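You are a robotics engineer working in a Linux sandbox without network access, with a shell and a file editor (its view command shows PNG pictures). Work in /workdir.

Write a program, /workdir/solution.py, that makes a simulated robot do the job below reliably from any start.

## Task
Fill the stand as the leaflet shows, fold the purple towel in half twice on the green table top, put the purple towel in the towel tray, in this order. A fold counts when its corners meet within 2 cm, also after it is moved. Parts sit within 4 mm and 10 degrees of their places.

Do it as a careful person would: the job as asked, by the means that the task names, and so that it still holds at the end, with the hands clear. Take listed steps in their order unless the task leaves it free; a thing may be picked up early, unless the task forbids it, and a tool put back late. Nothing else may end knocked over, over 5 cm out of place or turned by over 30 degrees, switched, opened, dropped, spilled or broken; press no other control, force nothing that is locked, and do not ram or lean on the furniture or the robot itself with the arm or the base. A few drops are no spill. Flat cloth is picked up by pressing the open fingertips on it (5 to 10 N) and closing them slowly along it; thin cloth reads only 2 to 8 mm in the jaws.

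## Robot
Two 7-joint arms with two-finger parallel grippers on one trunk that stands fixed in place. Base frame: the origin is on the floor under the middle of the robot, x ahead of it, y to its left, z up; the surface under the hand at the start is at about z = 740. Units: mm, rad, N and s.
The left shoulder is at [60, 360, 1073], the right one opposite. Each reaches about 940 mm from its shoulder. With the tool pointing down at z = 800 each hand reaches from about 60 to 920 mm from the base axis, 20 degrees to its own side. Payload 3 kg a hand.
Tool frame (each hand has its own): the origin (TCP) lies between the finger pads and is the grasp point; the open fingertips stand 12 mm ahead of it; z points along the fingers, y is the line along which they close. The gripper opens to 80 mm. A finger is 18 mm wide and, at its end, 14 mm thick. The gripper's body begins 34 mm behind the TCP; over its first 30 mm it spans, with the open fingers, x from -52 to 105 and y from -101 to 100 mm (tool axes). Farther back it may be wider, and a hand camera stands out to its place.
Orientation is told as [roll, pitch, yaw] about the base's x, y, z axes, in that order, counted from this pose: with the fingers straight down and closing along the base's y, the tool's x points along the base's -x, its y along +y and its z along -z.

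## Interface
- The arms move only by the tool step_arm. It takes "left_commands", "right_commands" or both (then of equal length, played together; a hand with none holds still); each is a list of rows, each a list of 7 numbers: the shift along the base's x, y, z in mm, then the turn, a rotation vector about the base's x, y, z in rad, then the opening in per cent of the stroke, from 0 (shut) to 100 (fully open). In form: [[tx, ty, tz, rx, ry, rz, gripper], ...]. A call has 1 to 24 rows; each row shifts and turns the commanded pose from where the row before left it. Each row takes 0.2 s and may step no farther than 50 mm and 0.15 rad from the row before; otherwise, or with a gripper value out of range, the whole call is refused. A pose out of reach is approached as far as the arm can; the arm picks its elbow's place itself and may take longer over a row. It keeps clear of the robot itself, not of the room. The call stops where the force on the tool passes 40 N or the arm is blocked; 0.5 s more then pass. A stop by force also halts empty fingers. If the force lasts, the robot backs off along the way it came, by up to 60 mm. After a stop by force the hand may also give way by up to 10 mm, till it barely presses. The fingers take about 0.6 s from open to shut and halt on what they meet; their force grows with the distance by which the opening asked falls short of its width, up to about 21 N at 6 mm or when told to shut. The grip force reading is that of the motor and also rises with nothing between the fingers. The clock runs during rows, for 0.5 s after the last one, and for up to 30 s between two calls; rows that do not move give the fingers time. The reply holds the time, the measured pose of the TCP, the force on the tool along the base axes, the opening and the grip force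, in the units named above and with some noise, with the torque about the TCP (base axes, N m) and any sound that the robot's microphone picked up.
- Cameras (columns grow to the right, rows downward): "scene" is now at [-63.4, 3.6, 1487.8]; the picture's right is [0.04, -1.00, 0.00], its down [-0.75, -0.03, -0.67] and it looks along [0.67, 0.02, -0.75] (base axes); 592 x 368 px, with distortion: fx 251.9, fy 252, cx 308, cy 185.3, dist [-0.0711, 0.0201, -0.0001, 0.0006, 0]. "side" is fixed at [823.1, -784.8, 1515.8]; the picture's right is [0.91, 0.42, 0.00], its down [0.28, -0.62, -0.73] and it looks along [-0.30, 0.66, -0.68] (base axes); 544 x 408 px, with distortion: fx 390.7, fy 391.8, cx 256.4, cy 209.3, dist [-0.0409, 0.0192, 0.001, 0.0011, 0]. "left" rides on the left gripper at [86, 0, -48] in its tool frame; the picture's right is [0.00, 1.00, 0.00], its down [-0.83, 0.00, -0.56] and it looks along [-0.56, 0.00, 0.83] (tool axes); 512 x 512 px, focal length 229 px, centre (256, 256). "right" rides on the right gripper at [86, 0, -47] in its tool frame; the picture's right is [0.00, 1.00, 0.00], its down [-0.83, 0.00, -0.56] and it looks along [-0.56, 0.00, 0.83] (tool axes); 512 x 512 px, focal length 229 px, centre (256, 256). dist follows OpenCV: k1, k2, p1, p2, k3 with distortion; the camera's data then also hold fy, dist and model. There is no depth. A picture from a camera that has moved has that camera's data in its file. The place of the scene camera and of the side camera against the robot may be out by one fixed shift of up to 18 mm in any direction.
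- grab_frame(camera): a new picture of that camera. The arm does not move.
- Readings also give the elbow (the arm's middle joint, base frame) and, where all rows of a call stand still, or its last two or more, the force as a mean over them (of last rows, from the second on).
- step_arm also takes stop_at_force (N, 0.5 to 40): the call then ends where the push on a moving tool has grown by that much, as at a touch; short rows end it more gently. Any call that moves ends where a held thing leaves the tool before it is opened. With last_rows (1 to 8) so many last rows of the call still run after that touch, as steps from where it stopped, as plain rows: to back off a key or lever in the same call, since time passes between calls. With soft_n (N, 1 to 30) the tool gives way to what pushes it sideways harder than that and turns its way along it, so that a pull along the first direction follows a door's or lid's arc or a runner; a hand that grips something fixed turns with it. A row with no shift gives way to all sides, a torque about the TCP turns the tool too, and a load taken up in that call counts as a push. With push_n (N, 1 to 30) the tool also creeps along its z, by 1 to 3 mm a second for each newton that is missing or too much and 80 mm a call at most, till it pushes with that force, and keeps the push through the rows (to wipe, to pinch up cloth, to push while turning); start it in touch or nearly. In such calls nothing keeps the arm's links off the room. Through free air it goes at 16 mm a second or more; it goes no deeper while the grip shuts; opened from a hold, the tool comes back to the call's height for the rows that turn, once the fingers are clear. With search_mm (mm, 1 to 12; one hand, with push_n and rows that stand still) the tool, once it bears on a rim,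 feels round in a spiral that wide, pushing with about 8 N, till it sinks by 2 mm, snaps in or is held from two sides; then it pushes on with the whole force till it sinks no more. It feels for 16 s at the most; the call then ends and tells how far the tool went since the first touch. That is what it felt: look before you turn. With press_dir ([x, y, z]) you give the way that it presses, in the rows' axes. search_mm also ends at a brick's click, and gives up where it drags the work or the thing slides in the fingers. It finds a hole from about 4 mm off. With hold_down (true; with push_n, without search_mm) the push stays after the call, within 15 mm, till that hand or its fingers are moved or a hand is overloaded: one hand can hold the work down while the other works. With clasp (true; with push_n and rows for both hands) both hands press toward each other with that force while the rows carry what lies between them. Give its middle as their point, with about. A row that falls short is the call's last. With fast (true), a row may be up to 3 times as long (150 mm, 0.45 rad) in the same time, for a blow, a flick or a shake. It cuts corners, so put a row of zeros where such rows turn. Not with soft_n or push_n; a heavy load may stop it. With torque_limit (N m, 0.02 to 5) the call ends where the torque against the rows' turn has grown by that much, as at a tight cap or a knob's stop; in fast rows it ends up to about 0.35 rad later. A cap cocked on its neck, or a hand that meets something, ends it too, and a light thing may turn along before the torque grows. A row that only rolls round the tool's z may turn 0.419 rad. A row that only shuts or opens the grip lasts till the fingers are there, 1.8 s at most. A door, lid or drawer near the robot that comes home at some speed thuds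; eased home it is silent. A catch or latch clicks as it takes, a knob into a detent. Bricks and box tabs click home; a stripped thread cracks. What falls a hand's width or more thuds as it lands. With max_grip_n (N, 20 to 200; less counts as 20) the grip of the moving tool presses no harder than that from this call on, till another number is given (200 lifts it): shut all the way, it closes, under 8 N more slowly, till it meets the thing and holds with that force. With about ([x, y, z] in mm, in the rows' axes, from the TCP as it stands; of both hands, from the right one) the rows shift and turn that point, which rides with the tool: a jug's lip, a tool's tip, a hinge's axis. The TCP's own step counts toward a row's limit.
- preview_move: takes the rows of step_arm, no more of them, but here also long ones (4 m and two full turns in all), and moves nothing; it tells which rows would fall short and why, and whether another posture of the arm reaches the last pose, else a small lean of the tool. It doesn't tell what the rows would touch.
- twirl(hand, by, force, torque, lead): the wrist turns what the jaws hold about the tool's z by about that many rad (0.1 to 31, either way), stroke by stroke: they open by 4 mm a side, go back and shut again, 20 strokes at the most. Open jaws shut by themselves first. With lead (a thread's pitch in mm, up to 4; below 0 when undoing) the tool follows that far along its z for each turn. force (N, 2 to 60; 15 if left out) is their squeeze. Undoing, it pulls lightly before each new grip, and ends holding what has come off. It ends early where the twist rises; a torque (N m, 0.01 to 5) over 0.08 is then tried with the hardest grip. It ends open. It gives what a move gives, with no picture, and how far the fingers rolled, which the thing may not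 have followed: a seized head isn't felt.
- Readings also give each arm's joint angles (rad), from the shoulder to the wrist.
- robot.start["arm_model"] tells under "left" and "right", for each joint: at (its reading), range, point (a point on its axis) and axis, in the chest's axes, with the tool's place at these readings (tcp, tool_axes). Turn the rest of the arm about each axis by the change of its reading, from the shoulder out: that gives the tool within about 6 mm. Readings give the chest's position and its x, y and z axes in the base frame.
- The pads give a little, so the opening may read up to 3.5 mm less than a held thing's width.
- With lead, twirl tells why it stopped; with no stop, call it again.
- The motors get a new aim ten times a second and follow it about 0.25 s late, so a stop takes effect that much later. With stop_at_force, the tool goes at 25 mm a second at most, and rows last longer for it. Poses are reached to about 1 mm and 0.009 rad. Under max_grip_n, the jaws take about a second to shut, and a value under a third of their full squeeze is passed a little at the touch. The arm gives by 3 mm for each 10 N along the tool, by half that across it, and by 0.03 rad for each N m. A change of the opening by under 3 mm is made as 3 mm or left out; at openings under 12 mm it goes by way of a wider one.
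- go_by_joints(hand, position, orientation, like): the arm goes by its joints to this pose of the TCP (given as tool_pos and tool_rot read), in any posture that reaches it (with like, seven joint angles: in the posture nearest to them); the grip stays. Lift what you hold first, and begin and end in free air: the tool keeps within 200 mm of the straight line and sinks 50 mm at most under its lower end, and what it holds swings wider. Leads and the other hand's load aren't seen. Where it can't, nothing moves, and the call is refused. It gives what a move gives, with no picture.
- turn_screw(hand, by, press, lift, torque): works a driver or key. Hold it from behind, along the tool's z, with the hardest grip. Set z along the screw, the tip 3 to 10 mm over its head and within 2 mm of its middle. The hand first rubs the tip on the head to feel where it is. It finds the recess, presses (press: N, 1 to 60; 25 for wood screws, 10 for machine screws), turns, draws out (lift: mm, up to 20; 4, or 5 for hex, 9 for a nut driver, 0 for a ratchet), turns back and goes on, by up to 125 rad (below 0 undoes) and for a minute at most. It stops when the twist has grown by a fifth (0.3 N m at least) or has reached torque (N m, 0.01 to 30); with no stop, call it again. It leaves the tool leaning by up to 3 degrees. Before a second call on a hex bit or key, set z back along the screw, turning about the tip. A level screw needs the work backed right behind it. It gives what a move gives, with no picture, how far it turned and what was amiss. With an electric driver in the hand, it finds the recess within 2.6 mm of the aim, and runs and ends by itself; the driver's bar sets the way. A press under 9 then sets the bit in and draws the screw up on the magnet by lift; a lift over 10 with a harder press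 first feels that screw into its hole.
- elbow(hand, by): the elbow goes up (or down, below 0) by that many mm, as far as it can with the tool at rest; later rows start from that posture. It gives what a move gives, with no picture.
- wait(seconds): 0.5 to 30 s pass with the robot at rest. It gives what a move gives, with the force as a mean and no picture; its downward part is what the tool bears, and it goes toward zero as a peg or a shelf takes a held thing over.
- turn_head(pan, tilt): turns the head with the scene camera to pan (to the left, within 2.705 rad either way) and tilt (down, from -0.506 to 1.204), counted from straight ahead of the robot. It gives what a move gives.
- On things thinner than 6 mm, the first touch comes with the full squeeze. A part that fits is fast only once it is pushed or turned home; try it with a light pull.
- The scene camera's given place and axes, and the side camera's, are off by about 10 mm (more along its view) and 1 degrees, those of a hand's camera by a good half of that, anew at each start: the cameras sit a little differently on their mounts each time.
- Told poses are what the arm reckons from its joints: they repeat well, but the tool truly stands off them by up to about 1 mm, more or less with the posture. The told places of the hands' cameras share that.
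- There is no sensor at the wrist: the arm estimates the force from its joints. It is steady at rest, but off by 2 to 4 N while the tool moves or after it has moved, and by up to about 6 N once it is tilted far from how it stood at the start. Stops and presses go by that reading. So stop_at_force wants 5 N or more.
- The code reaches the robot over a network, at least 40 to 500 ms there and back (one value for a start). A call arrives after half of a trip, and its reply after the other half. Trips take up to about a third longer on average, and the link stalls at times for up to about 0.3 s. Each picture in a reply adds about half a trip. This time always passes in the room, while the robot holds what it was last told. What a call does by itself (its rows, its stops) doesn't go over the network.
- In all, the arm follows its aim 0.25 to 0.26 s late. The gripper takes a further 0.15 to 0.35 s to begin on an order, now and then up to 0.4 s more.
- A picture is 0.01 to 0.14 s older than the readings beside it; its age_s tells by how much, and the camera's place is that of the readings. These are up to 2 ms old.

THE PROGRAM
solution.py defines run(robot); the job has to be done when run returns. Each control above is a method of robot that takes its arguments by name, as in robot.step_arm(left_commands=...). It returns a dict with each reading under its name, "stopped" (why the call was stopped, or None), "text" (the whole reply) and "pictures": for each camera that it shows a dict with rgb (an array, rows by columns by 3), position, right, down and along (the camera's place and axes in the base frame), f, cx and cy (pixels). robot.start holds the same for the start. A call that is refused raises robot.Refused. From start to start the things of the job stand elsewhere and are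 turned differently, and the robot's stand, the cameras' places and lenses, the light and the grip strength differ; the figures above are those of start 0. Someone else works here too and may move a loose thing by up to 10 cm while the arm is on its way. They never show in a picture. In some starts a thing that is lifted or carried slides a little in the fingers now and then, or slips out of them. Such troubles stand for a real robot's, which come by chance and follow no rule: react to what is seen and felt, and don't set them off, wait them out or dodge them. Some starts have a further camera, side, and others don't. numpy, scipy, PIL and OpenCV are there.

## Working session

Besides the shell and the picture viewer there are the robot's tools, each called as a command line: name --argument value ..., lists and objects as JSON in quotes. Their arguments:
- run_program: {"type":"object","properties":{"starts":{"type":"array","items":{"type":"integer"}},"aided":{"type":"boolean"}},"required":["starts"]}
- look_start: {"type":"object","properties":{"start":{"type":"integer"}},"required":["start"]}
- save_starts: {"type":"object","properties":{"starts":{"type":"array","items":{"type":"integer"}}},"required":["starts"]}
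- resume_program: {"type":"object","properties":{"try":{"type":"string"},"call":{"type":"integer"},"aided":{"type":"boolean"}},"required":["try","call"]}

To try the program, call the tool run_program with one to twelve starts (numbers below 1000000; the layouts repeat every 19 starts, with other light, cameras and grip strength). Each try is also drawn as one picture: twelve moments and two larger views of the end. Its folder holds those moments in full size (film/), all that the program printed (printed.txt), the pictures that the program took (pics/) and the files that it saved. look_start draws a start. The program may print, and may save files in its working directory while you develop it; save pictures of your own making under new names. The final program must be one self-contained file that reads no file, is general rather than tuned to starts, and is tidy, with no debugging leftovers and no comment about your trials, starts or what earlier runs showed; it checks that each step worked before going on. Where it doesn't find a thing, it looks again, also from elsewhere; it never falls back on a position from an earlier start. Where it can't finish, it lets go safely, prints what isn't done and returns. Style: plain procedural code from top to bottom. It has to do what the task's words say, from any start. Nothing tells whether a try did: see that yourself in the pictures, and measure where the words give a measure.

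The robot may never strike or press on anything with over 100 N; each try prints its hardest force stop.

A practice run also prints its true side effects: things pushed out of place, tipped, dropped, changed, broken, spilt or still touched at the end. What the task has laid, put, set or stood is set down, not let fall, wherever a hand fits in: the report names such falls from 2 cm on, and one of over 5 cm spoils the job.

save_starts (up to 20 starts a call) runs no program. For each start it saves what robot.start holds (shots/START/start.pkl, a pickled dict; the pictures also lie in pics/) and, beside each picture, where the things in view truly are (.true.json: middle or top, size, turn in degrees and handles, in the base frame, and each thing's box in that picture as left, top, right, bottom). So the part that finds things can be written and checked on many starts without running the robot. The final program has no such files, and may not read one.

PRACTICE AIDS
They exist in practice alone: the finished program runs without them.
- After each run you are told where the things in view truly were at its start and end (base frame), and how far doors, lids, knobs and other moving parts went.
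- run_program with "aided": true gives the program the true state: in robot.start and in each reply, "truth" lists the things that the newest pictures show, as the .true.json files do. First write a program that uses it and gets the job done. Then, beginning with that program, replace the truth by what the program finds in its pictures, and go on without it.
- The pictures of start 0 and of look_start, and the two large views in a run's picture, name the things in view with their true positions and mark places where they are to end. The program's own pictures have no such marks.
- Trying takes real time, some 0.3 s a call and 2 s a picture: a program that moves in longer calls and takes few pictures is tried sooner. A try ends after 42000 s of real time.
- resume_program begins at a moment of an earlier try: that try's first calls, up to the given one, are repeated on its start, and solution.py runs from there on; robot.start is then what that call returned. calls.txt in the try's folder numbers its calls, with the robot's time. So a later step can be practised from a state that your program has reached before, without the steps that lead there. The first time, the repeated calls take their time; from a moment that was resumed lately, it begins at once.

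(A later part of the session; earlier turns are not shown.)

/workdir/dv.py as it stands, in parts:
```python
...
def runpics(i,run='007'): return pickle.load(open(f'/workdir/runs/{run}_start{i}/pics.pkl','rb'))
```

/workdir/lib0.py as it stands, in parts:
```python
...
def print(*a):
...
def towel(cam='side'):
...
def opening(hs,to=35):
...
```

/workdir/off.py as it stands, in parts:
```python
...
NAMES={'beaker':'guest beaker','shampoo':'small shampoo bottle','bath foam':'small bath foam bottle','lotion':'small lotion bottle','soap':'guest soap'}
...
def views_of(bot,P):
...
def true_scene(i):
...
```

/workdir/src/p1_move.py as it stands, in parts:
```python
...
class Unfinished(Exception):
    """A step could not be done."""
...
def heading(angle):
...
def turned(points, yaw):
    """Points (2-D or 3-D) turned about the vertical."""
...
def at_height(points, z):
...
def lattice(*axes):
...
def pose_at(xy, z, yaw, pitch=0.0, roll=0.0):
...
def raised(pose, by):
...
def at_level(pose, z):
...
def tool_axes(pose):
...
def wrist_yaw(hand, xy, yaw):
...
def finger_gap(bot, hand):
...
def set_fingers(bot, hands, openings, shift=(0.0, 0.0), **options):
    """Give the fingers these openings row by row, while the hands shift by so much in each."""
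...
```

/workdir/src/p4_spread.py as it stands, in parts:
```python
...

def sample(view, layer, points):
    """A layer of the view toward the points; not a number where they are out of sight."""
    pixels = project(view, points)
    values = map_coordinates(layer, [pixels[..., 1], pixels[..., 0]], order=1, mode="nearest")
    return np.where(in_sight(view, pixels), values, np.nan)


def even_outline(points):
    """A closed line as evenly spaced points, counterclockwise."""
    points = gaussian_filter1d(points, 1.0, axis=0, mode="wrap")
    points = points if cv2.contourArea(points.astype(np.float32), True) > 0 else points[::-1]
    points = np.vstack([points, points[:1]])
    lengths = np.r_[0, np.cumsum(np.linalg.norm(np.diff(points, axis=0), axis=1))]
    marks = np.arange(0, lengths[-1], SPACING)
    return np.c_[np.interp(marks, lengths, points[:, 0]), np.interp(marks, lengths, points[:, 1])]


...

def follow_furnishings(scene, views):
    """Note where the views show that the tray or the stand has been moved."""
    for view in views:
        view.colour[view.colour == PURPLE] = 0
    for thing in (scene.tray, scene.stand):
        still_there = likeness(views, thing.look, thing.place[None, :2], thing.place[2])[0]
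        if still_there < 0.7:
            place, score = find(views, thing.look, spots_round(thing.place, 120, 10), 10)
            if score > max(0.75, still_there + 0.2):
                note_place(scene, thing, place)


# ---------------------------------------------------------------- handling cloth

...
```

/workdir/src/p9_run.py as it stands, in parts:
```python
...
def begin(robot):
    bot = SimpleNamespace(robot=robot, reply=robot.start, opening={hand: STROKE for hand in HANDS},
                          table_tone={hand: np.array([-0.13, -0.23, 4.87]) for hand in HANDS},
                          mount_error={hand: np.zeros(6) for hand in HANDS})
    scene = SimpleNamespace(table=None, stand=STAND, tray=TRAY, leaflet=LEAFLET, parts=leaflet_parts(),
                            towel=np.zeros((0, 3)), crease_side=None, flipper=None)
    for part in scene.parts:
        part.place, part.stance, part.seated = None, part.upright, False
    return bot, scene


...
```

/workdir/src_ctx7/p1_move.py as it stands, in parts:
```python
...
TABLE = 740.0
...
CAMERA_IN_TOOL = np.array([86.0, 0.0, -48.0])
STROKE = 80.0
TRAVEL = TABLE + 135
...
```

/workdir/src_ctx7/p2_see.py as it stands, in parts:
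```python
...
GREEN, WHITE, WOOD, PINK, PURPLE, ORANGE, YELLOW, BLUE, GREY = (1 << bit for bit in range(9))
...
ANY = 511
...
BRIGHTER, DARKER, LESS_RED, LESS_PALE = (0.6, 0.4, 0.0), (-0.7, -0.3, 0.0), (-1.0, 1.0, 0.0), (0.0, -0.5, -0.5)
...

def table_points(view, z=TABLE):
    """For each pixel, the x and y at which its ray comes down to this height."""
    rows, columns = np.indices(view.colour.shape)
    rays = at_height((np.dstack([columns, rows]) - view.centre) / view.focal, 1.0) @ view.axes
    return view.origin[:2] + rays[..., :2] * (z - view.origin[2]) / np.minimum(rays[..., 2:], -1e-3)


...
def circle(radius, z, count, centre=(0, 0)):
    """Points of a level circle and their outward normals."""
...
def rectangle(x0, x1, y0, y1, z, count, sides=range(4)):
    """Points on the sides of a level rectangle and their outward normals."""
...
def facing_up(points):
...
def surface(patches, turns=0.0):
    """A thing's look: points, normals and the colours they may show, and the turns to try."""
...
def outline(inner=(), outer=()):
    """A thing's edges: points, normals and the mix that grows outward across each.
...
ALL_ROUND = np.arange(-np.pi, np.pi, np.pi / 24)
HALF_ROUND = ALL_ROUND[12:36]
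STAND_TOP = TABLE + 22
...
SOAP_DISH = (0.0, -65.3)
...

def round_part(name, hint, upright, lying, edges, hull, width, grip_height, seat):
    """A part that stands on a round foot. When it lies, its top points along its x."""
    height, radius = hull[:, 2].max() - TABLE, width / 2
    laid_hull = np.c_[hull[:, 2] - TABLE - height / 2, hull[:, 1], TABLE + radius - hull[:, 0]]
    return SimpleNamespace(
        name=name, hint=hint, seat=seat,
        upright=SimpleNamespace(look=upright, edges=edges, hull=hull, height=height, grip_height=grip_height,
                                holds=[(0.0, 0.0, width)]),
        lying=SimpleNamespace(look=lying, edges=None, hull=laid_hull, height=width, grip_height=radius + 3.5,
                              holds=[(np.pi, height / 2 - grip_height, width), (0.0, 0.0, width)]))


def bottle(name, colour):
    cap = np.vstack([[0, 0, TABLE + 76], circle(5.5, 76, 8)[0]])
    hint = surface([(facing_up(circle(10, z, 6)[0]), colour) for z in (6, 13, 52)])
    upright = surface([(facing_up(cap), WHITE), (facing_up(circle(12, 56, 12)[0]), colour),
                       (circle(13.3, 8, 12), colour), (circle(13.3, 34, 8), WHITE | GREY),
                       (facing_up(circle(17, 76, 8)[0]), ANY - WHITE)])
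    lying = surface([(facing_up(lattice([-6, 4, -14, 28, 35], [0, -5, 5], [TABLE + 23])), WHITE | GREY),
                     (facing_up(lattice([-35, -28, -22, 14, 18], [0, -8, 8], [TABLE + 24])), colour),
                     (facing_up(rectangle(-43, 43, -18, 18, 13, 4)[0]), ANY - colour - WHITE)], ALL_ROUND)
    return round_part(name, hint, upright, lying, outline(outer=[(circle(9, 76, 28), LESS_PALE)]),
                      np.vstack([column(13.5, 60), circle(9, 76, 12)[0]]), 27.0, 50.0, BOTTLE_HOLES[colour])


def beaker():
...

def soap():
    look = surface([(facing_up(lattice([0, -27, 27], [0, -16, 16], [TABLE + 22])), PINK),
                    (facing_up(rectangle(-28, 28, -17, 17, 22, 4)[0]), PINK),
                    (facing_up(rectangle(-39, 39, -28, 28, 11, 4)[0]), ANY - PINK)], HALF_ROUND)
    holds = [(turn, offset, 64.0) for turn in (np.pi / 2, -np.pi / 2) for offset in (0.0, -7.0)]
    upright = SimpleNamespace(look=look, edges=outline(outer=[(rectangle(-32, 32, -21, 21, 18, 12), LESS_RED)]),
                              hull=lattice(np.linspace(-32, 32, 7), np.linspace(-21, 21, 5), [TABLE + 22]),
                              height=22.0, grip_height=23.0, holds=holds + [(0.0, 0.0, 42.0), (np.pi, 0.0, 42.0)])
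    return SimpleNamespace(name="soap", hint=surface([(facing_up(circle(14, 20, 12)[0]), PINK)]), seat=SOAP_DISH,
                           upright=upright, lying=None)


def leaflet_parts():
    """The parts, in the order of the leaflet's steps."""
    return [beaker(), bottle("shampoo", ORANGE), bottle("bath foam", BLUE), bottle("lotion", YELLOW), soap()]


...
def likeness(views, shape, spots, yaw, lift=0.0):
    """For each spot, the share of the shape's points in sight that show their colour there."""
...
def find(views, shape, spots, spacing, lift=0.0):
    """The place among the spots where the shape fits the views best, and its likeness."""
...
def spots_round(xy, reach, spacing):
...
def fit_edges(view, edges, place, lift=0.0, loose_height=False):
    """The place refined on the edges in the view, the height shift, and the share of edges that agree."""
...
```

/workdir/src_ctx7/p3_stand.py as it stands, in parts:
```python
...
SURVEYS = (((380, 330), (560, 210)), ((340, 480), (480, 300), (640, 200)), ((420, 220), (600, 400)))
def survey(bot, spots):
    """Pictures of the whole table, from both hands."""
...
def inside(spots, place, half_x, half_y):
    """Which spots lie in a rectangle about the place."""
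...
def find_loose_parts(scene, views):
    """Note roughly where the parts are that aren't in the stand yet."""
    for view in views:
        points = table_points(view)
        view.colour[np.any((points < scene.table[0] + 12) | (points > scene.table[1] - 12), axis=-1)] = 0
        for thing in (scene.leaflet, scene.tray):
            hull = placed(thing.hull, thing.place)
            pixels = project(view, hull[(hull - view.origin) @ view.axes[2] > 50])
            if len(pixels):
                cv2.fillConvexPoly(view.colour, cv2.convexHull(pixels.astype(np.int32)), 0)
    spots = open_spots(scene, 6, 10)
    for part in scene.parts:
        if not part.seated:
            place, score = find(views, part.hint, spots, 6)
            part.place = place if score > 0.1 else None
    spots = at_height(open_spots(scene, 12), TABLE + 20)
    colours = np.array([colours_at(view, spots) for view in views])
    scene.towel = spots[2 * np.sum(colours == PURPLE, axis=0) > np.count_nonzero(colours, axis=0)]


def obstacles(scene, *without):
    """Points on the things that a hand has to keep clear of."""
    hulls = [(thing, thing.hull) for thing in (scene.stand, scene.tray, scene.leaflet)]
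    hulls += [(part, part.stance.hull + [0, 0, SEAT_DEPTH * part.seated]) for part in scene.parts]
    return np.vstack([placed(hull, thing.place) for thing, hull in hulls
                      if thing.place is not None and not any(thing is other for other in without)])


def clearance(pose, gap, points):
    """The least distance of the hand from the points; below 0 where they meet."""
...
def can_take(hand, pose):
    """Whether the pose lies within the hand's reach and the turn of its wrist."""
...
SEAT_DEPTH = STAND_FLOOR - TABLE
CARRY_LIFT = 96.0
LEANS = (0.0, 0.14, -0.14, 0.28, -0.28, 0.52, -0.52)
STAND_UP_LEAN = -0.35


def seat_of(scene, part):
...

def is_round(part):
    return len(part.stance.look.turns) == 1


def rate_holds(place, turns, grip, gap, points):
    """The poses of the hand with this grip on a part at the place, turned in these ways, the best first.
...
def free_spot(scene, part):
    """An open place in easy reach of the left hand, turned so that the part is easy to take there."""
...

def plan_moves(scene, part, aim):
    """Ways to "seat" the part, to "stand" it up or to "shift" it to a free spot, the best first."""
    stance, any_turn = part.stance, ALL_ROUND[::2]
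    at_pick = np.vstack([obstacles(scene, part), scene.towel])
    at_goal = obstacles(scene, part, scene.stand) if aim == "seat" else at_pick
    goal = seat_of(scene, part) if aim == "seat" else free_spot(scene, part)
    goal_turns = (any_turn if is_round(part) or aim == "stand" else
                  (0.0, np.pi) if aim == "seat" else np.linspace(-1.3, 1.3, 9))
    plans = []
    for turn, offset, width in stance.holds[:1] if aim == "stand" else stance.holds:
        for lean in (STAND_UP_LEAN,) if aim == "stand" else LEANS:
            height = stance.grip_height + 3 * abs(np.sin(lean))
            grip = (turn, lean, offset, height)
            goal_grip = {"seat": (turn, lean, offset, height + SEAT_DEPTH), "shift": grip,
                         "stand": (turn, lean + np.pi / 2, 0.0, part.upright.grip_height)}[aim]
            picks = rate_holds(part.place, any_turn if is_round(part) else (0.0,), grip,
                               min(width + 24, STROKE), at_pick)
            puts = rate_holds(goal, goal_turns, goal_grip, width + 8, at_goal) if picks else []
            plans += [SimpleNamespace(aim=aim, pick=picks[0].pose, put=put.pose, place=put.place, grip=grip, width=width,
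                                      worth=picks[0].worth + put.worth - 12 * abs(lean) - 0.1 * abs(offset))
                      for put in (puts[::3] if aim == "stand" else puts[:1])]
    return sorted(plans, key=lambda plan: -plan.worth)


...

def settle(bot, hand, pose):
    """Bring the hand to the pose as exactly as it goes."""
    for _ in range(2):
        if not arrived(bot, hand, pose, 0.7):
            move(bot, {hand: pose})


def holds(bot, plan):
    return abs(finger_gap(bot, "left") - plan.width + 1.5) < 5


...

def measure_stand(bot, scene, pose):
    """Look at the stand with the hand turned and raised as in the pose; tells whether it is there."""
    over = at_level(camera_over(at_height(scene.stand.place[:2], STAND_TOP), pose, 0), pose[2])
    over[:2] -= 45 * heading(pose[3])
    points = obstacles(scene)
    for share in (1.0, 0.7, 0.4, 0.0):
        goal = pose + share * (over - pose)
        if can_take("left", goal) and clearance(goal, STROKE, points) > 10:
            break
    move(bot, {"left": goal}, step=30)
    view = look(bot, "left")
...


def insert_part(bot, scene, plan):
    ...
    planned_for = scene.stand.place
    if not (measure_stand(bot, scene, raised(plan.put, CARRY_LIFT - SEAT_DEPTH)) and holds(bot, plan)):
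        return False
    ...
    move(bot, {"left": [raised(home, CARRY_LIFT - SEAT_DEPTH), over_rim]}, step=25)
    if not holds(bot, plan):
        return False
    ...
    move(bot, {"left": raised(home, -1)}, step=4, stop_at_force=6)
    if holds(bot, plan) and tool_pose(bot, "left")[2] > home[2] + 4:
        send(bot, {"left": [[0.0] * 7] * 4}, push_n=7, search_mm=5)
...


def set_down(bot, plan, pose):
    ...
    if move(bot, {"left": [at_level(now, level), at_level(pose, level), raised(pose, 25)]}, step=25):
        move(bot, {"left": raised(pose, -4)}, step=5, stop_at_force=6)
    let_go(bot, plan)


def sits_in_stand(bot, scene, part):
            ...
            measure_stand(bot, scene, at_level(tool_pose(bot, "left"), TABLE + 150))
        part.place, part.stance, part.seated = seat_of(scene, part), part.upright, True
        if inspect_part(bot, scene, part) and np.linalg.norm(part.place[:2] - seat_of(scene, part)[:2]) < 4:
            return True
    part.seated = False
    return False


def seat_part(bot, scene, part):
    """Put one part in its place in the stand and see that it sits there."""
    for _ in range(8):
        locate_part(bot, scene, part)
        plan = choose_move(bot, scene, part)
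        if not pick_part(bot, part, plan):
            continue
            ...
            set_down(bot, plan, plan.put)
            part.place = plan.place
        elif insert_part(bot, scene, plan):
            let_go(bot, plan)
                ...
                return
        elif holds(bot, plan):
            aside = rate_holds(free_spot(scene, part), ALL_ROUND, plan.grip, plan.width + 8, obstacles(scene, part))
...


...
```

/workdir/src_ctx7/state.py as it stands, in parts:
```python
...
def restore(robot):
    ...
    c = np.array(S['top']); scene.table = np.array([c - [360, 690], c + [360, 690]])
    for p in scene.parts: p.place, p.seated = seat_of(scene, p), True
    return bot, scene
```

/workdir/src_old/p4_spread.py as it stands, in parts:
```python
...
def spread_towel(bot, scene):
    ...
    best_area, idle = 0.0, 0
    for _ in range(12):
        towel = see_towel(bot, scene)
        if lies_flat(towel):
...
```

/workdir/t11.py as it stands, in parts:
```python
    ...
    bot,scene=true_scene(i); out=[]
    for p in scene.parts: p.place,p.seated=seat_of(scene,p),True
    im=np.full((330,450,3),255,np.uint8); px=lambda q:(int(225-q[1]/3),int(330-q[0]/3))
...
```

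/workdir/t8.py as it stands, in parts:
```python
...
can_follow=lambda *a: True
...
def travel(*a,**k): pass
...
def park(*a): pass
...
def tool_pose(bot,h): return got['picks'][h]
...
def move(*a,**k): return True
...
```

View /workdir/v/a.png

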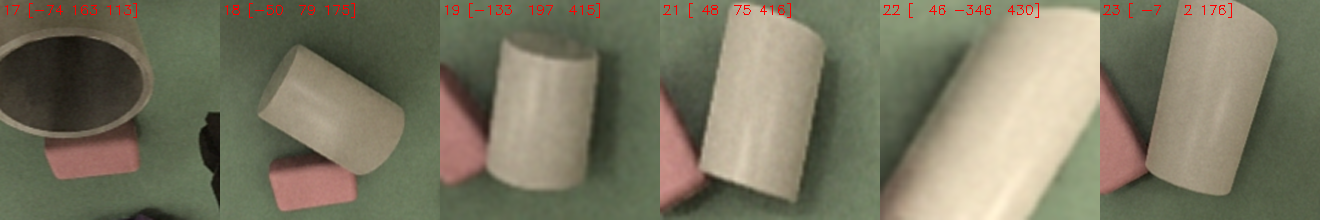

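```bash
cd /workdir && python3 - <<'E'
p='src/p2_see.py'; s=open(p).read()
a=s.index('def round_part'); b=s.index('def bottle')
s=s[:a]+'''def stance(look, edges, hull, grip_height, holds, tipping=None, tight_holds=()):
    """One way in which a part can rest.

    A hold is the hand's turn against the part, its offset and the width between the fingers. Tipping turns
    the part toward its first stance: the hand's lean before and after, and its height then.
    """
    return SimpleNamespace(look=look, edges=edges, hull=hull, height=hull[:, 2].max() - TABLE, grip_height=grip_height,
                           holds=holds, tipping=tipping, tight_holds=tight_holds)


def round_part(name, hint, upright, lying, edges, hull, width, grip_height, seat):
    """A part that stands on a round foot. When it lies, its top points along its x."""
    height, radius = hull[:, 2].max() - TABLE, width / 2
    laid_hull = np.c_[hull[:, 2] - TABLE - height / 2, hull[:, 1], TABLE + radius - hull[:, 0]]
    return SimpleNamespace(name=name, hint=hint, seat=seat, stances=[
        stance(upright, edges, hull, grip_height, [(0.0, 0.0, width)]),
        stance(lying, None, laid_hull, radius + 3.5,
               [(np.pi, height / 2 - grip_height, width), *((turn, 0.0, width) for turn in (0.0, np.pi))],
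               (-0.35, np.pi / 2 - 0.35, grip_height), [(turn, 0.0, height) for turn in (np.pi / 2, -np.pi / 2)])])


'''+s[b:]
a=s.index('def soap'); b=s.index('def leaflet_parts')
s=s[:a]+'''def soap_stance(length, width, height, tipping=None):
    x, y = length / 2, width / 2
    look = surface([(facing_up(lattice([0, 5 - x, x - 5], [0, 5 - y, y - 5], [TABLE + height])), PINK),
                    (facing_up(rectangle(4 - x, x - 4, 4 - y, y - 4, height, 4)[0]), PINK),
                    (facing_up(rectangle(-x - 7, x + 7, -y - 7, y + 7, height - 11, 4)[0]), ANY - PINK)], HALF_ROUND)
    holds = [(turn, offset, length) for offset in (0.0, -7.0) for turn in (np.pi / 2, -np.pi / 2)]
    return stance(look, outline(outer=[(rectangle(-x, x, -y, y, height - 4, 12), LESS_RED)]),
                  lattice(np.linspace(-x, x, 7), np.linspace(-y, y, 5), [TABLE + height]), max(23.0, height - 14),
                  holds + [(0.0, 0.0, width), (np.pi, 0.0, width)], tipping)


def soap():
    return SimpleNamespace(name="soap", hint=surface([(facing_up(circle(14, 20, 12)[0]), PINK)]), seat=SOAP_DISH,
                           stances=[soap_stance(64, 42, 22), soap_stance(64, 22, 42, (-0.25, 0.8, 23.0)),
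                                    soap_stance(42, 22, 64, (-0.25, 0.9, 30.0))])


'''+s[b:]
s=s.replace('''def stance(look, edges''','''def make_stance(look, edges''').replace("        stance(upright, edges","        make_stance(upright, edges").replace('''        stance(lying, None, laid_hull, radius + 3.5,
               [(np.pi, height / 2 - grip_height, width), *((turn, 0.0, width) for turn in (0.0, np.pi))],
               (-0.35''','''        make_stance(lying, None, laid_hull, radius + 3.5,
                    [(np.pi, height / 2 - grip_height, width), *((turn, 0.0, width) for turn in (0.0, np.pi))],
                    (-0.35''').replace('''    return stance(look, outline(outer=[(rectangle(-x, x, -y, y, height - 4, 12), LESS_RED)]),
                  lattice(np.linspace(-x, x, 7), np.linspace(-y, y, 5), [TABLE + height]), max(23.0, height - 14),
                  holds +''','''    return make_stance(look, outline(outer=[(rectangle(-x, x, -y, y, height - 4, 12), LESS_RED)]),
                       lattice(np.linspace(-x, x, 7), np.linspace(-y, y, 5), [TABLE + height]), max(23.0, height - 14),
                       holds +''')
open(p,'w').write(s)

p='src/p3_stand.py'; s=open(p).read()
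s=s.replace("part.place = place if score > 0.1 else None","part.place, part.lift = place if score > 0.1 else None, 0.0")
s=s.replace("part.stance.hull + [0, 0, SEAT_DEPTH * part.seated])","part.stance.hull + [0, 0, part.lift])")
s=s.replace("STAND_UP_LEAN = -0.35\n","")
a=s.index('def plan_moves'); b=s.index('def settle')
s=s[:a]+'''def plan_moves(scene, part, aim, holds):
    """Ways to "seat" the part, or to "tip" or "shift" it onto a free spot, the best first."""
    stance, any_turn = part.stance, ALL_ROUND[::2]
    at_pick = np.vstack([obstacles(scene, part), scene.towel[:0] if aim == "shift" else scene.towel])
    at_goal = obstacles(scene, part, scene.stand) if aim == "seat" else np.vstack([at_pick, scene.towel])
    goal = seat_of(scene, part) if aim == "seat" else free_spot(scene, part)
    goal_turns = (any_turn if is_round(part) or aim == "tip" else
                  (0.0, np.pi) if aim == "seat" else np.linspace(-1.3, 1.3, 9))
    plans = []
    for (turn, offset, width), lean in product(holds, stance.tipping[:1] if aim == "tip" else LEANS):
        height = stance.grip_height + 3 * abs(np.sin(lean))
        grip = (turn, lean, offset, height)
        goal_grip = ((turn, stance.tipping[1], 0.0, stance.tipping[2]) if aim == "tip" else
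                     (turn, lean, offset, height + SEAT_DEPTH * (aim == "seat")))
        picks = rate_holds(part.place, any_turn if is_round(part) else (0.0,), (turn, lean, offset, height + part.lift),
                           min(width + 24, STROKE), at_pick)
        puts = rate_holds(goal, goal_turns, goal_grip, min(width + 8, STROKE), at_goal) if picks else []
        plans += [SimpleNamespace(part=part, aim=aim, pick=picks[0].pose, put=put.pose, place=put.place, grip=grip,
                                  width=width, worth=picks[0].worth + put.worth - 12 * abs(lean) - 0.1 * abs(offset))
                  for put in (puts[::2] if aim == "tip" else puts[:1])]
    return sorted(plans, key=lambda plan: -plan.worth)


def neighbours(scene, part, within):
    """The other loose parts that are near this one."""
    return [other for other in scene.parts if other is not part and not other.seated and other.place is not None
            and np.linalg.norm(other.place[:2] - part.place[:2]) < within]


def choose_move(bot, scene, part):
    """The best move that the arm can follow: toward the part's seat, or else one that makes room for that."""
    stance = part.stance
    tipping_holds = stance.holds[:2 if part.name == "soap" else 1]
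    options = [(part, "tip", tipping_holds) if stance.tipping else (part, "seat", stance.holds),
               (part, "shift", stance.holds),
               *((other, "shift", other.stance.holds) for other in neighbours(scene, part, 95)),
               (part, "shift", stance.tight_holds)]
    for option in options:
        for plan in plan_moves(scene, *option)[:12]:
            over_pick, over_put = raised(plan.pick, CARRY_LIFT), raised(plan.put, CARRY_LIFT)
            if can_follow(bot, {"left": [over_pick, plan.pick, over_pick, over_put, plan.put]}):
                return plan
    raise Unfinished(f"the {part.name} is out of reach")


def camera_over(target, pose, height):
    """The pose shifted so that the camera is this high straight above the target."""
    return np.r_[target + [0, 0, height] - tool_axes(pose) @ CAMERA_IN_TOOL, pose[3:]]


def look_down(bot, scene, target, yaws):
    """A picture from straight above the target, with the first of the yaws that fits; None if none does."""
    points = obstacles(scene)
    poses = [camera_over(target, pose_at(target, 0, wrist_yaw("left", target, yaw), pitch), 135)
             for pitch in (0.0, 0.3) for yaw in yaws]
    poses = [at_level(pose, max(pose[2], TRAVEL - 25)) for pose in poses]
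    poses = [pose for pose in poses if can_take("left", pose) and clearance(pose, STROKE, points) > 15]
    return look(bot, "left") if poses and travel(bot, {"left": poses[0]}, opening=STROKE) else None


def measure_part(view, part, reach=45):
    """Note how and exactly where the part is, near where it was last seen; tells whether it is there."""
    fits = []
    for stance in part.stances[:1] if part.seated else part.stances:
        place, score = find([view], stance.look, spots_round(part.place, reach, 3), 3, part.lift)
        agree = 0.4 * (score > 0.86)
        if stance.edges:
            place, _, agree = fit_edges(view, stance.edges, place, part.lift)
        if score > 0.68 and agree > 0.35:
            fits.append((score + agree, stance, place))
    if fits:
        _, part.stance, part.place = max(fits, key=lambda fit: fit[0])
    return bool(fits)


def inspect_part(bot, scene, part, reach=45):
    """Look at the part from straight above and measure it and its neighbours; tells whether it is there."""
    for _ in range(2):
        target = at_height(part.place[:2], TABLE + part.stances[0].height + part.lift)
        view = look_down(bot, scene, target, tool_pose(bot, "left")[3] + np.array([0, 0.6, -0.6, 1.2, -1.2, 2, -2, 3]))
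        if not (view and measure_part(view, part, reach)):
            return False
        if np.linalg.norm(part.place[:2] - target[:2]) < 15:
            break
    for other in () if part.seated else neighbours(scene, part, 110):
        measure_part(view, other, 18)
    return True


def find_mouth(bot, scene, beaker):
    """Look at both ends of the lying beaker and note the darker one as its top."""
    shades = []
    for yaw in beaker.place[2] + np.array([0, np.pi]):
        end = at_height(beaker.place[:2] + 37 * heading(yaw), TABLE + beaker.lift + 25)
        view = look_down(bot, scene, end + np.r_[105 * heading(yaw), 0], yaw + np.pi + np.array([1, -1, 0, 1.4, -1.4]))
        disc = end + turned(lattice([0], [-9, 0, 9], [-3, 4, 11]), yaw)
        shades.append(np.median(sample(view, view.tone[..., 2], disc)) if view else np.nan)
    ahead, behind = np.nan_to_num(shades, nan=-0.45)
    beaker.place[2] += np.pi * (behind < ahead)


def found_on_stand(bot, scene, part):
    """Look for the part on top of the stand and in its hollows."""
    for lift in (STAND_TOP - TABLE, SEAT_DEPTH + 3):
        part.place, part.lift = scene.stand.place, lift
        if inspect_part(bot, scene, part, 96) and inside(part.place[:2], scene.stand.place, 64, 98):
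            return True
    part.place, part.lift = None, 0.0
    return False


def locate_part(bot, scene, part):
    """Find the part anew and measure it."""
    for spots in ((), *SURVEYS):
        if spots:
            views = survey(bot, spots)
            follow_furnishings(scene, views)
            find_loose_parts(scene, views)
            park(bot, ["right"])
        if part.place is not None and inspect_part(bot, scene, part) or spots and found_on_stand(bot, scene, part):
            if part.name == "beaker" and part.stance.tipping:
                find_mouth(bot, scene, part)
            return
    raise Unfinished(f"the {part.name} was not found")


'''+s[b:]
a=s.index('def holds(bot'); b=s.index('def measure_stand')
s=s[:a]+'''def has_part(bot, plan):
    """Whether the fingers are shut on the part; after a stop they are given time to close."""
    if bot.opening["left"]:
        return False
    if bot.reply["stopped"]:
        set_fingers(bot, ["left"], [0])
    return abs(finger_gap(bot, "left") - plan.width + 1.5) < 5


def let_go(bot, plan):
    set_fingers(bot, ["left"], [min(plan.width + 8, STROKE)] * 2)
    pose = tool_pose(bot, "left")
    move(bot, {"left": at_level(pose, max(pose[2], TRAVEL))}, step=30)


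def pick_part(bot, plan):
    """Take the part, if it still is where it was measured, and lift it."""
    part = plan.part
    above = at_level(plan.pick, TABLE + part.lift + part.stance.height + 25)
    if not travel(bot, {"left": above}, opening=min(plan.width + 24, STROKE)):
        return False
    scores = likeness([look(bot, "left")], part.stance.look, spots_round(part.place, 21, 3), part.place[2], part.lift)
    if scores[len(scores) // 2] < max(0.4, 0.7 * scores.max()):
        return False
    if move(bot, {"left": plan.pick}, stop_at_force=9):
        settle(bot, "left", plan.pick)
    if tool_pose(bot, "left")[2] < plan.pick[2] + (14 if part.lift else 3):
        set_fingers(bot, ["left"], [min(plan.width + 4, STROKE), 0], max_grip_n=20)
    if has_part(bot, plan):
        move(bot, {"left": raised(plan.pick, CARRY_LIFT)}, step=30)
        part.lift = 0.0
    if has_part(bot, plan):
        return True
    let_go(bot, plan)
    return False


'''+s[b:]
s=s.replace("and holds(bot, plan))","and has_part(bot, plan))").replace("if not holds(bot, plan):","if not has_part(bot, plan):").replace("if holds(bot, plan) and","if has_part(bot, plan) and").replace("elif holds(bot, plan):","elif has_part(bot, plan):")
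s=s.replace("move(bot, {\"left\": raised(pose, -4)}, step=5, stop_at_force=6)","move(bot, {\"left\": raised(pose, -5)}, step=5, stop_at_force=6)")
s=s.replace("part.place, part.stance, part.seated = seat_of(scene, part), part.upright, True","part.place, part.stance, part.seated, part.lift = seat_of(scene, part), part.stances[0], True, SEAT_DEPTH")
s=s.replace('''    part.seated = False
    return False''','''    part.place, part.seated, part.lift = None, False, 0.0
    return False''')
s=s.replace('''    for _ in range(8):
        locate_part''','''    for _ in range(12):
        locate_part''').replace("if not pick_part(bot, part, plan):","if not pick_part(bot, plan):").replace("            part.place = plan.place\n","            plan.part.place = plan.place\n")
open(p,'w').write(s)

# sample() belongs with the picture helpers
p='src/p4_spread.py'; s=open(p).read()
a=s.index('def sample'); b=s.index('def even_outline'); smp=s[a:b]; s=s[:a]+s[b:]
a=s.index('def follow_furnishings'); b=s.index('# ---------------------------------------------------------------- handling cloth'); fol=s[a:b]; s=s[:a]+s[b:]
open(p,'w').write(s)
p='src/p2_see.py'; s=open(p).read(); s=s.replace('def table_points',smp+'def table_points'); open(p,'w').write(s)
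p='src/p3_stand.py'; s=open(p).read()
fol=fol.replace('''    for view in views:
        view.colour[view.colour == PURPLE] = 0
''','''    views = [SimpleNamespace(**{**vars(view), "colour": view.colour * (view.colour != PURPLE)}) for view in views]
''')
s=s.replace('def is_round',fol+'def is_round'); open(p,'w').write(s)
p='src/p9_run.py'; s=open(p).read()
s=s.replace("part.place, part.stance, part.seated = None, part.upright, False","part.place, part.stance, part.seated, part.lift = None, part.stances[0], False, 0.0")
open(p,'w').write(s)
E
grep -n "upright\b\|\.lying\|holds(" src/p3_stand.py src/p4_spread.py src/p5_fold.py | cut -c1-160; sed -i 's/p.place,p.seated=seat_of(scene,p),True/p.place,p.seated,p.lift=seat_of(scene,p),True,6./' t8.py t11.py; sed -i 's/p.place, p.seated = seat_of(scene, p), True/p.place, p.seated, p.lift = seat_of(scene, p), True, 6./' mkstate.py src/state.py; cat mkstate.py | cut -c1-220
cat > t9.py <<'E'
exec(open("off.py").read())
import collections
pos=collections.defaultdict(list); neg=collections.defaultdict(list)
for d in sorted(glob.glob('runs/00[89]_start*/pics.pkl'))+sorted(glob.glob('runs/02[79]_start*/pics.pkl'))+sorted(glob.glob('runs/03[2-9]_start*/pics.pkl')):
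    run,i=d.split('/')[1].split('_start'); i=int(i)
    P=runpics(i,run); bot,scene=true_scene(i%19)
    for k,p in enumerate(P):
        if p['hand']!='left' or k<12 and run in('008','009','029'): continue
        v=None
        for b in scene.parts[4:]:
            t=[t for t in p['truth'] or [] if t['name']==NAMES[b.name]]
            if not t: continue
            c=np.array(t[0]['centre'],float); o=np.array(p['pic']['position'])
            if np.linalg.norm(o[:2]-c[:2])>30 or o[2]>960 or p.get('gap',80)<70: continue
            v=v or views_of(bot,[p])[0]; lift=6.0*(c[2]>754 and t[0]['tilt']<20); r=[]
            for st in b.stances:
                pl,sc=find([v],st.look,spots_round(c,45,3),3,lift); pl,_,ag=fit_edges(v,st.edges,pl,lift); r.append((round(float(sc),2),round(float(ag),2)))
            print(run,i,k,'tilt',t[0]['tilt'],'z',c[2],r)
E
python3 t9.py
```

```text
src/p3_stand.py:183:def rate_holds(place, turns, grip, gap, points):
src/p3_stand.py:226:        picks = rate_holds(part.place, any_turn if is_round(part) else (0.0,), (turn, lean, offset, height + part.lift),
src/p3_stand.py:228:        puts = rate_holds(goal, goal_turns, goal_grip, min(width + 8, STROKE), at_goal) if picks else []
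src/p3_stand.py:456:            aside = rate_holds(free_spot(scene, part), ALL_ROUND, plan.grip, plan.width + 8, obstacles(scene, part))
import sys,re,pickle,numpy as np
from dv import things
out='\n_STATE = {\n'
for a in sys.argv[1:]:
    run,i=a.split('_start'); P=pickle.load(open(f'runs/{a}/pics.pkl','rb')); T=things(int(i)%19); m={}
    for p in P:
        m[p['hand']]=[round(float(v),2) for v in p['mount']]
        for t in p.get('truth') or []:
            if t['name']=='guest stand' or (t['name']=='guest stand leaflet' and t['name'] not in T): T[t['name']]=t
    pl=lambda t:[*t['centre'][:2],float(np.radians(t['yaw']))]
    lf=pl(T['guest stand leaflet']); lf[2]+=np.pi/2; lf[0]-=96*np.cos(lf[2]); lf[1]-=96*np.sin(lf[2])
    out+=f"    {i}: dict(mount={m}, stand={pl(T['guest stand'])}, tray={pl(T['towel tray'])}, leaflet={[float(v) for v in lf]}, top={T['green table top']['top'][:2]}),\n"
out+='''}
def restore(robot):
    bot, scene = begin(robot); S = _STATE[_START]
    bot.mount_error = {h: np.array(v) for h, v in S['mount'].items()}
    bot.opening = {h: (0.0 if finger_gap(bot, h) < 25 else finger_gap(bot, h)) for h in HANDS}
    scene.stand.place, scene.tray.place, scene.leaflet.place = (np.array(S[k], float) for k in ('stand', 'tray', 'leaflet'))
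    c = np.array(S['top']); scene.table = np.array([c - [360, 690], c + [360, 690]])
    for p in scene.parts: p.place, p.seated, p.lift = seat_of(scene, p), True, 6.
    return bot, scene
'''
open('src/state.py','w').write(out)
008 1 32 tilt 0 z 751.0 [(1.0, 0.92), (0.88, 0.12), (1.0, 0.48)]
008 1 34 tilt 0 z 751.0 [(1.0, 0.54), (0.88, 0.35), (1.0, 0.48)]
008 1 36 tilt 0 z 751.0 [(1.0, 0.5), (0.88, 0.35), (1.0, 0.48)]
008 1 38 tilt 0 z 751.0 [(1.0, 0.5), (0.88, 0.33), (1.0, 0.48)]
008 1 40 tilt 0 z 751.0 [(1.0, 0.5), (0.88, 0.33), (1.0, 0.48)]
008 1 42 tilt 0 z 751.0 [(1.0, 0.52), (0.88, 0.35), (1.0, 0.48)]
008 10 32 tilt 0 z 751.0 [(1.0, 0.69), (0.88, 0.35), (1.0, 0.5)]
008 10 35 tilt 0 z 757.0 [(1.0, 0.5), (0.92, 0.38), (1.0, 0.48)]
008 11 32 tilt 0 z 751.0 [(1.0, 0.85), (0.88, 0.0), (1.0, 0.48)]
008 11 34 tilt 0 z 751.0 [(1.0, 0.62), (0.88, 0.35), (1.0, 0.48)]
008 11 36 tilt 0 z 751.0 [(1.0, 0.6), (0.88, 0.35), (1.0, 0.48)]
008 11 38 tilt 0 z 751.0 [(1.0, 0.6), (0.88, 0.35), (1.0, 0.5)]
008 11 40 tilt 0 z 751.0 [(1.0, 0.73), (0.86, 0.35), (1.0, 0.48)]
008 11 42 tilt 0 z 751.0 [(1.0, 0.6), (0.86, 0.35), (1.0, 0.48)]
009 0 32 tilt 0 z 751.0 [(1.0, 0.94), (0.93, 0.0), (1.0, 0.48)]
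009 0 34 tilt 0 z 751.0 [(1.0, 0.62), (0.96, 0.44), (1.0, 0.5)]
009 0 35 tilt 0 z 751.0 [(1.0, 0.81), (0.88, 0.35), (1.0, 0.48)]
009 0 42 tilt 0 z 751.0 [(1.0, 0.94), (0.79, 0.0), (1.0, 0.48)]
009 0 45 tilt 0 z 757.0 [(1.0, 0.54), (0.92, 0.35), (1.0, 0.46)]
009 10 33 tilt 0 z 751.0 [(1.0, 0.69), (0.86, 0.35), (1.0, 0.48)]
009 10 36 tilt 0 z 757.0 [(1.0, 0.5), (0.92, 0.38), (1.0, 0.48)]
009 2 32 tilt 0 z 751.0 [(1.0, 0.6), (0.83, 0.12), (1.0, 0.5)]
009 2 35 tilt 0 z 757.0 [(1.0, 0.48), (0.86, 0.35), (1.0, 0.48)]
009 7 32 tilt 0 z 751.0 [(1.0, 0.56), (0.84, 0.35), (1.0, 0.48)]
009 7 35 tilt 0 z 757.0 [(1.0, 0.48), (0.92, 0.35), (1.0, 0.48)]
029 20 41 tilt 0 z 751.0 [(1.0, 1.0), (0.93, 0.46), (1.0, 0.5)]
029 20 43 tilt 0 z 751.0 [(1.0, 0.96), (0.86, 0.35), (1.0, 0.48)]
029 20 46 tilt 0 z 757.0 [(1.0, 0.56), (0.9, 0.0), (1.0, 0.48)]
029 20 47 tilt 0 z 757.0 [(1.0, 0.73), (0.92, 0.33), (1.0, 0.48)]
029 20 48 tilt 0 z 757.0 [(1.0, 0.5), (0.93, 0.08), (1.0, 0.5)]
029 24 32 tilt 0 z 751.0 [(1.0, 0.79), (0.85, 0.35), (1.0, 0.5)]
029 24 39 tilt 90 z 761.0 [(0.78, 0.35), (1.0, 0.73), (1.0, 0.4)]
029 24 42 tilt 90 z 767.0 [(0.77, 0.31), (1.0, 0.44), (0.95, 0.42)]
029 24 43 tilt 90 z 767.0 [(1.0, 0.0), (1.0, 0.35), (0.96, 0.0)]
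029 24 44 tilt 90 z 767.0 [(0.77, 0.29), (1.0, 0.44), (0.95, 0.42)]
029 24 45 tilt 90 z 767.0 [(0.77, 0.35), (1.0, 0.44), (0.95, 0.42)]
029 24 46 tilt 90 z 767.0 [(0.76, 0.38), (1.0, 0.44), (0.95, 0.4)]
029 26 32 tilt 0 z 751.0 [(1.0, 0.94), (0.85, 0.08), (1.0, 0.48)]
029 26 35 tilt 0 z 757.0 [(1.0, 0.71), (0.86, 0.35), (1.0, 0.5)]
029 26 105 tilt 0 z 757.0 [(1.0, 0.48), (0.9, 0.08), (1.0, 0.5)]
029 29 34 tilt 0 z 751.0 [(1.0, 0.62), (0.88, 0.35), (1.0, 0.48)]
029 29 37 tilt 0 z 757.0 [(1.0, 0.48), (0.88, 0.35), (1.0, 0.48)]
029 29 96 tilt 0 z 757.0 [(1.0, 0.46), (0.93, 0.15), (1.0, 0.48)]
029 3 32 tilt 0 z 751.0 [(1.0, 0.58), (0.96, 0.1), (1.0, 0.48)]
029 3 39 tilt 0 z 751.0 [(1.0, 0.5), (0.88, 0.35), (1.0, 0.48)]
029 3 42 tilt 0 z 757.0 [(1.0, 0.48), (0.88, 0.35), (1.0, 0.48)]
029 36 32 tilt 0 z 751.0 [(1.0, 0.5), (0.88, 0.0), (1.0, 0.48)]
029 36 35 tilt 0 z 757.0 [(1.0, 0.5), (0.88, 0.35), (1.0, 0.5)]
029 4 32 tilt 0 z 751.0 [(1.0, 0.94), (0.93, 0.0), (1.0, 0.48)]
029 4 35 tilt 0 z 757.0 [(1.0, 0.9), (0.88, 0.33), (1.0, 0.48)]
```

```bash
cd /workdir && ls && wc -l src/*.py && cat build.sh
```

```text
build.sh
cal1.py
col.py
dv.py
ev.py
fe.py
full.py
fv.sh
lg.sh
lib0.py
m1.py
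mkstate.py
mont.py
off.py
pics
pv.py
runs
seq.py
shots
sl.sh
solution.py
src
src_ctx7
src_old
start0
t1.py
t10.py
t11.py
t12.py
t13.py
t14.py
t2.py
t3.py
t4.py
t5.py
t6.py
t7.py
t8.py
t9.py
tv.py
tw.py
v
  100 src/dev.py
   69 src/exp.py
  220 src/p1_move.py
  356 src/p2_see.py
  472 src/p3_stand.py
  425 src/p4_spread.py
  195 src/p5_fold.py
   25 src/p9_run.py
   14 src/state.py
 1876 total
#!/bin/sh
cd /workdir; cat src/p[0-9]*.py "$@" > solution.py; python3 -c "import ast;ast.parse(open('solution.py').read())" && python3 -c "import solution" && wc -l solution.py
```

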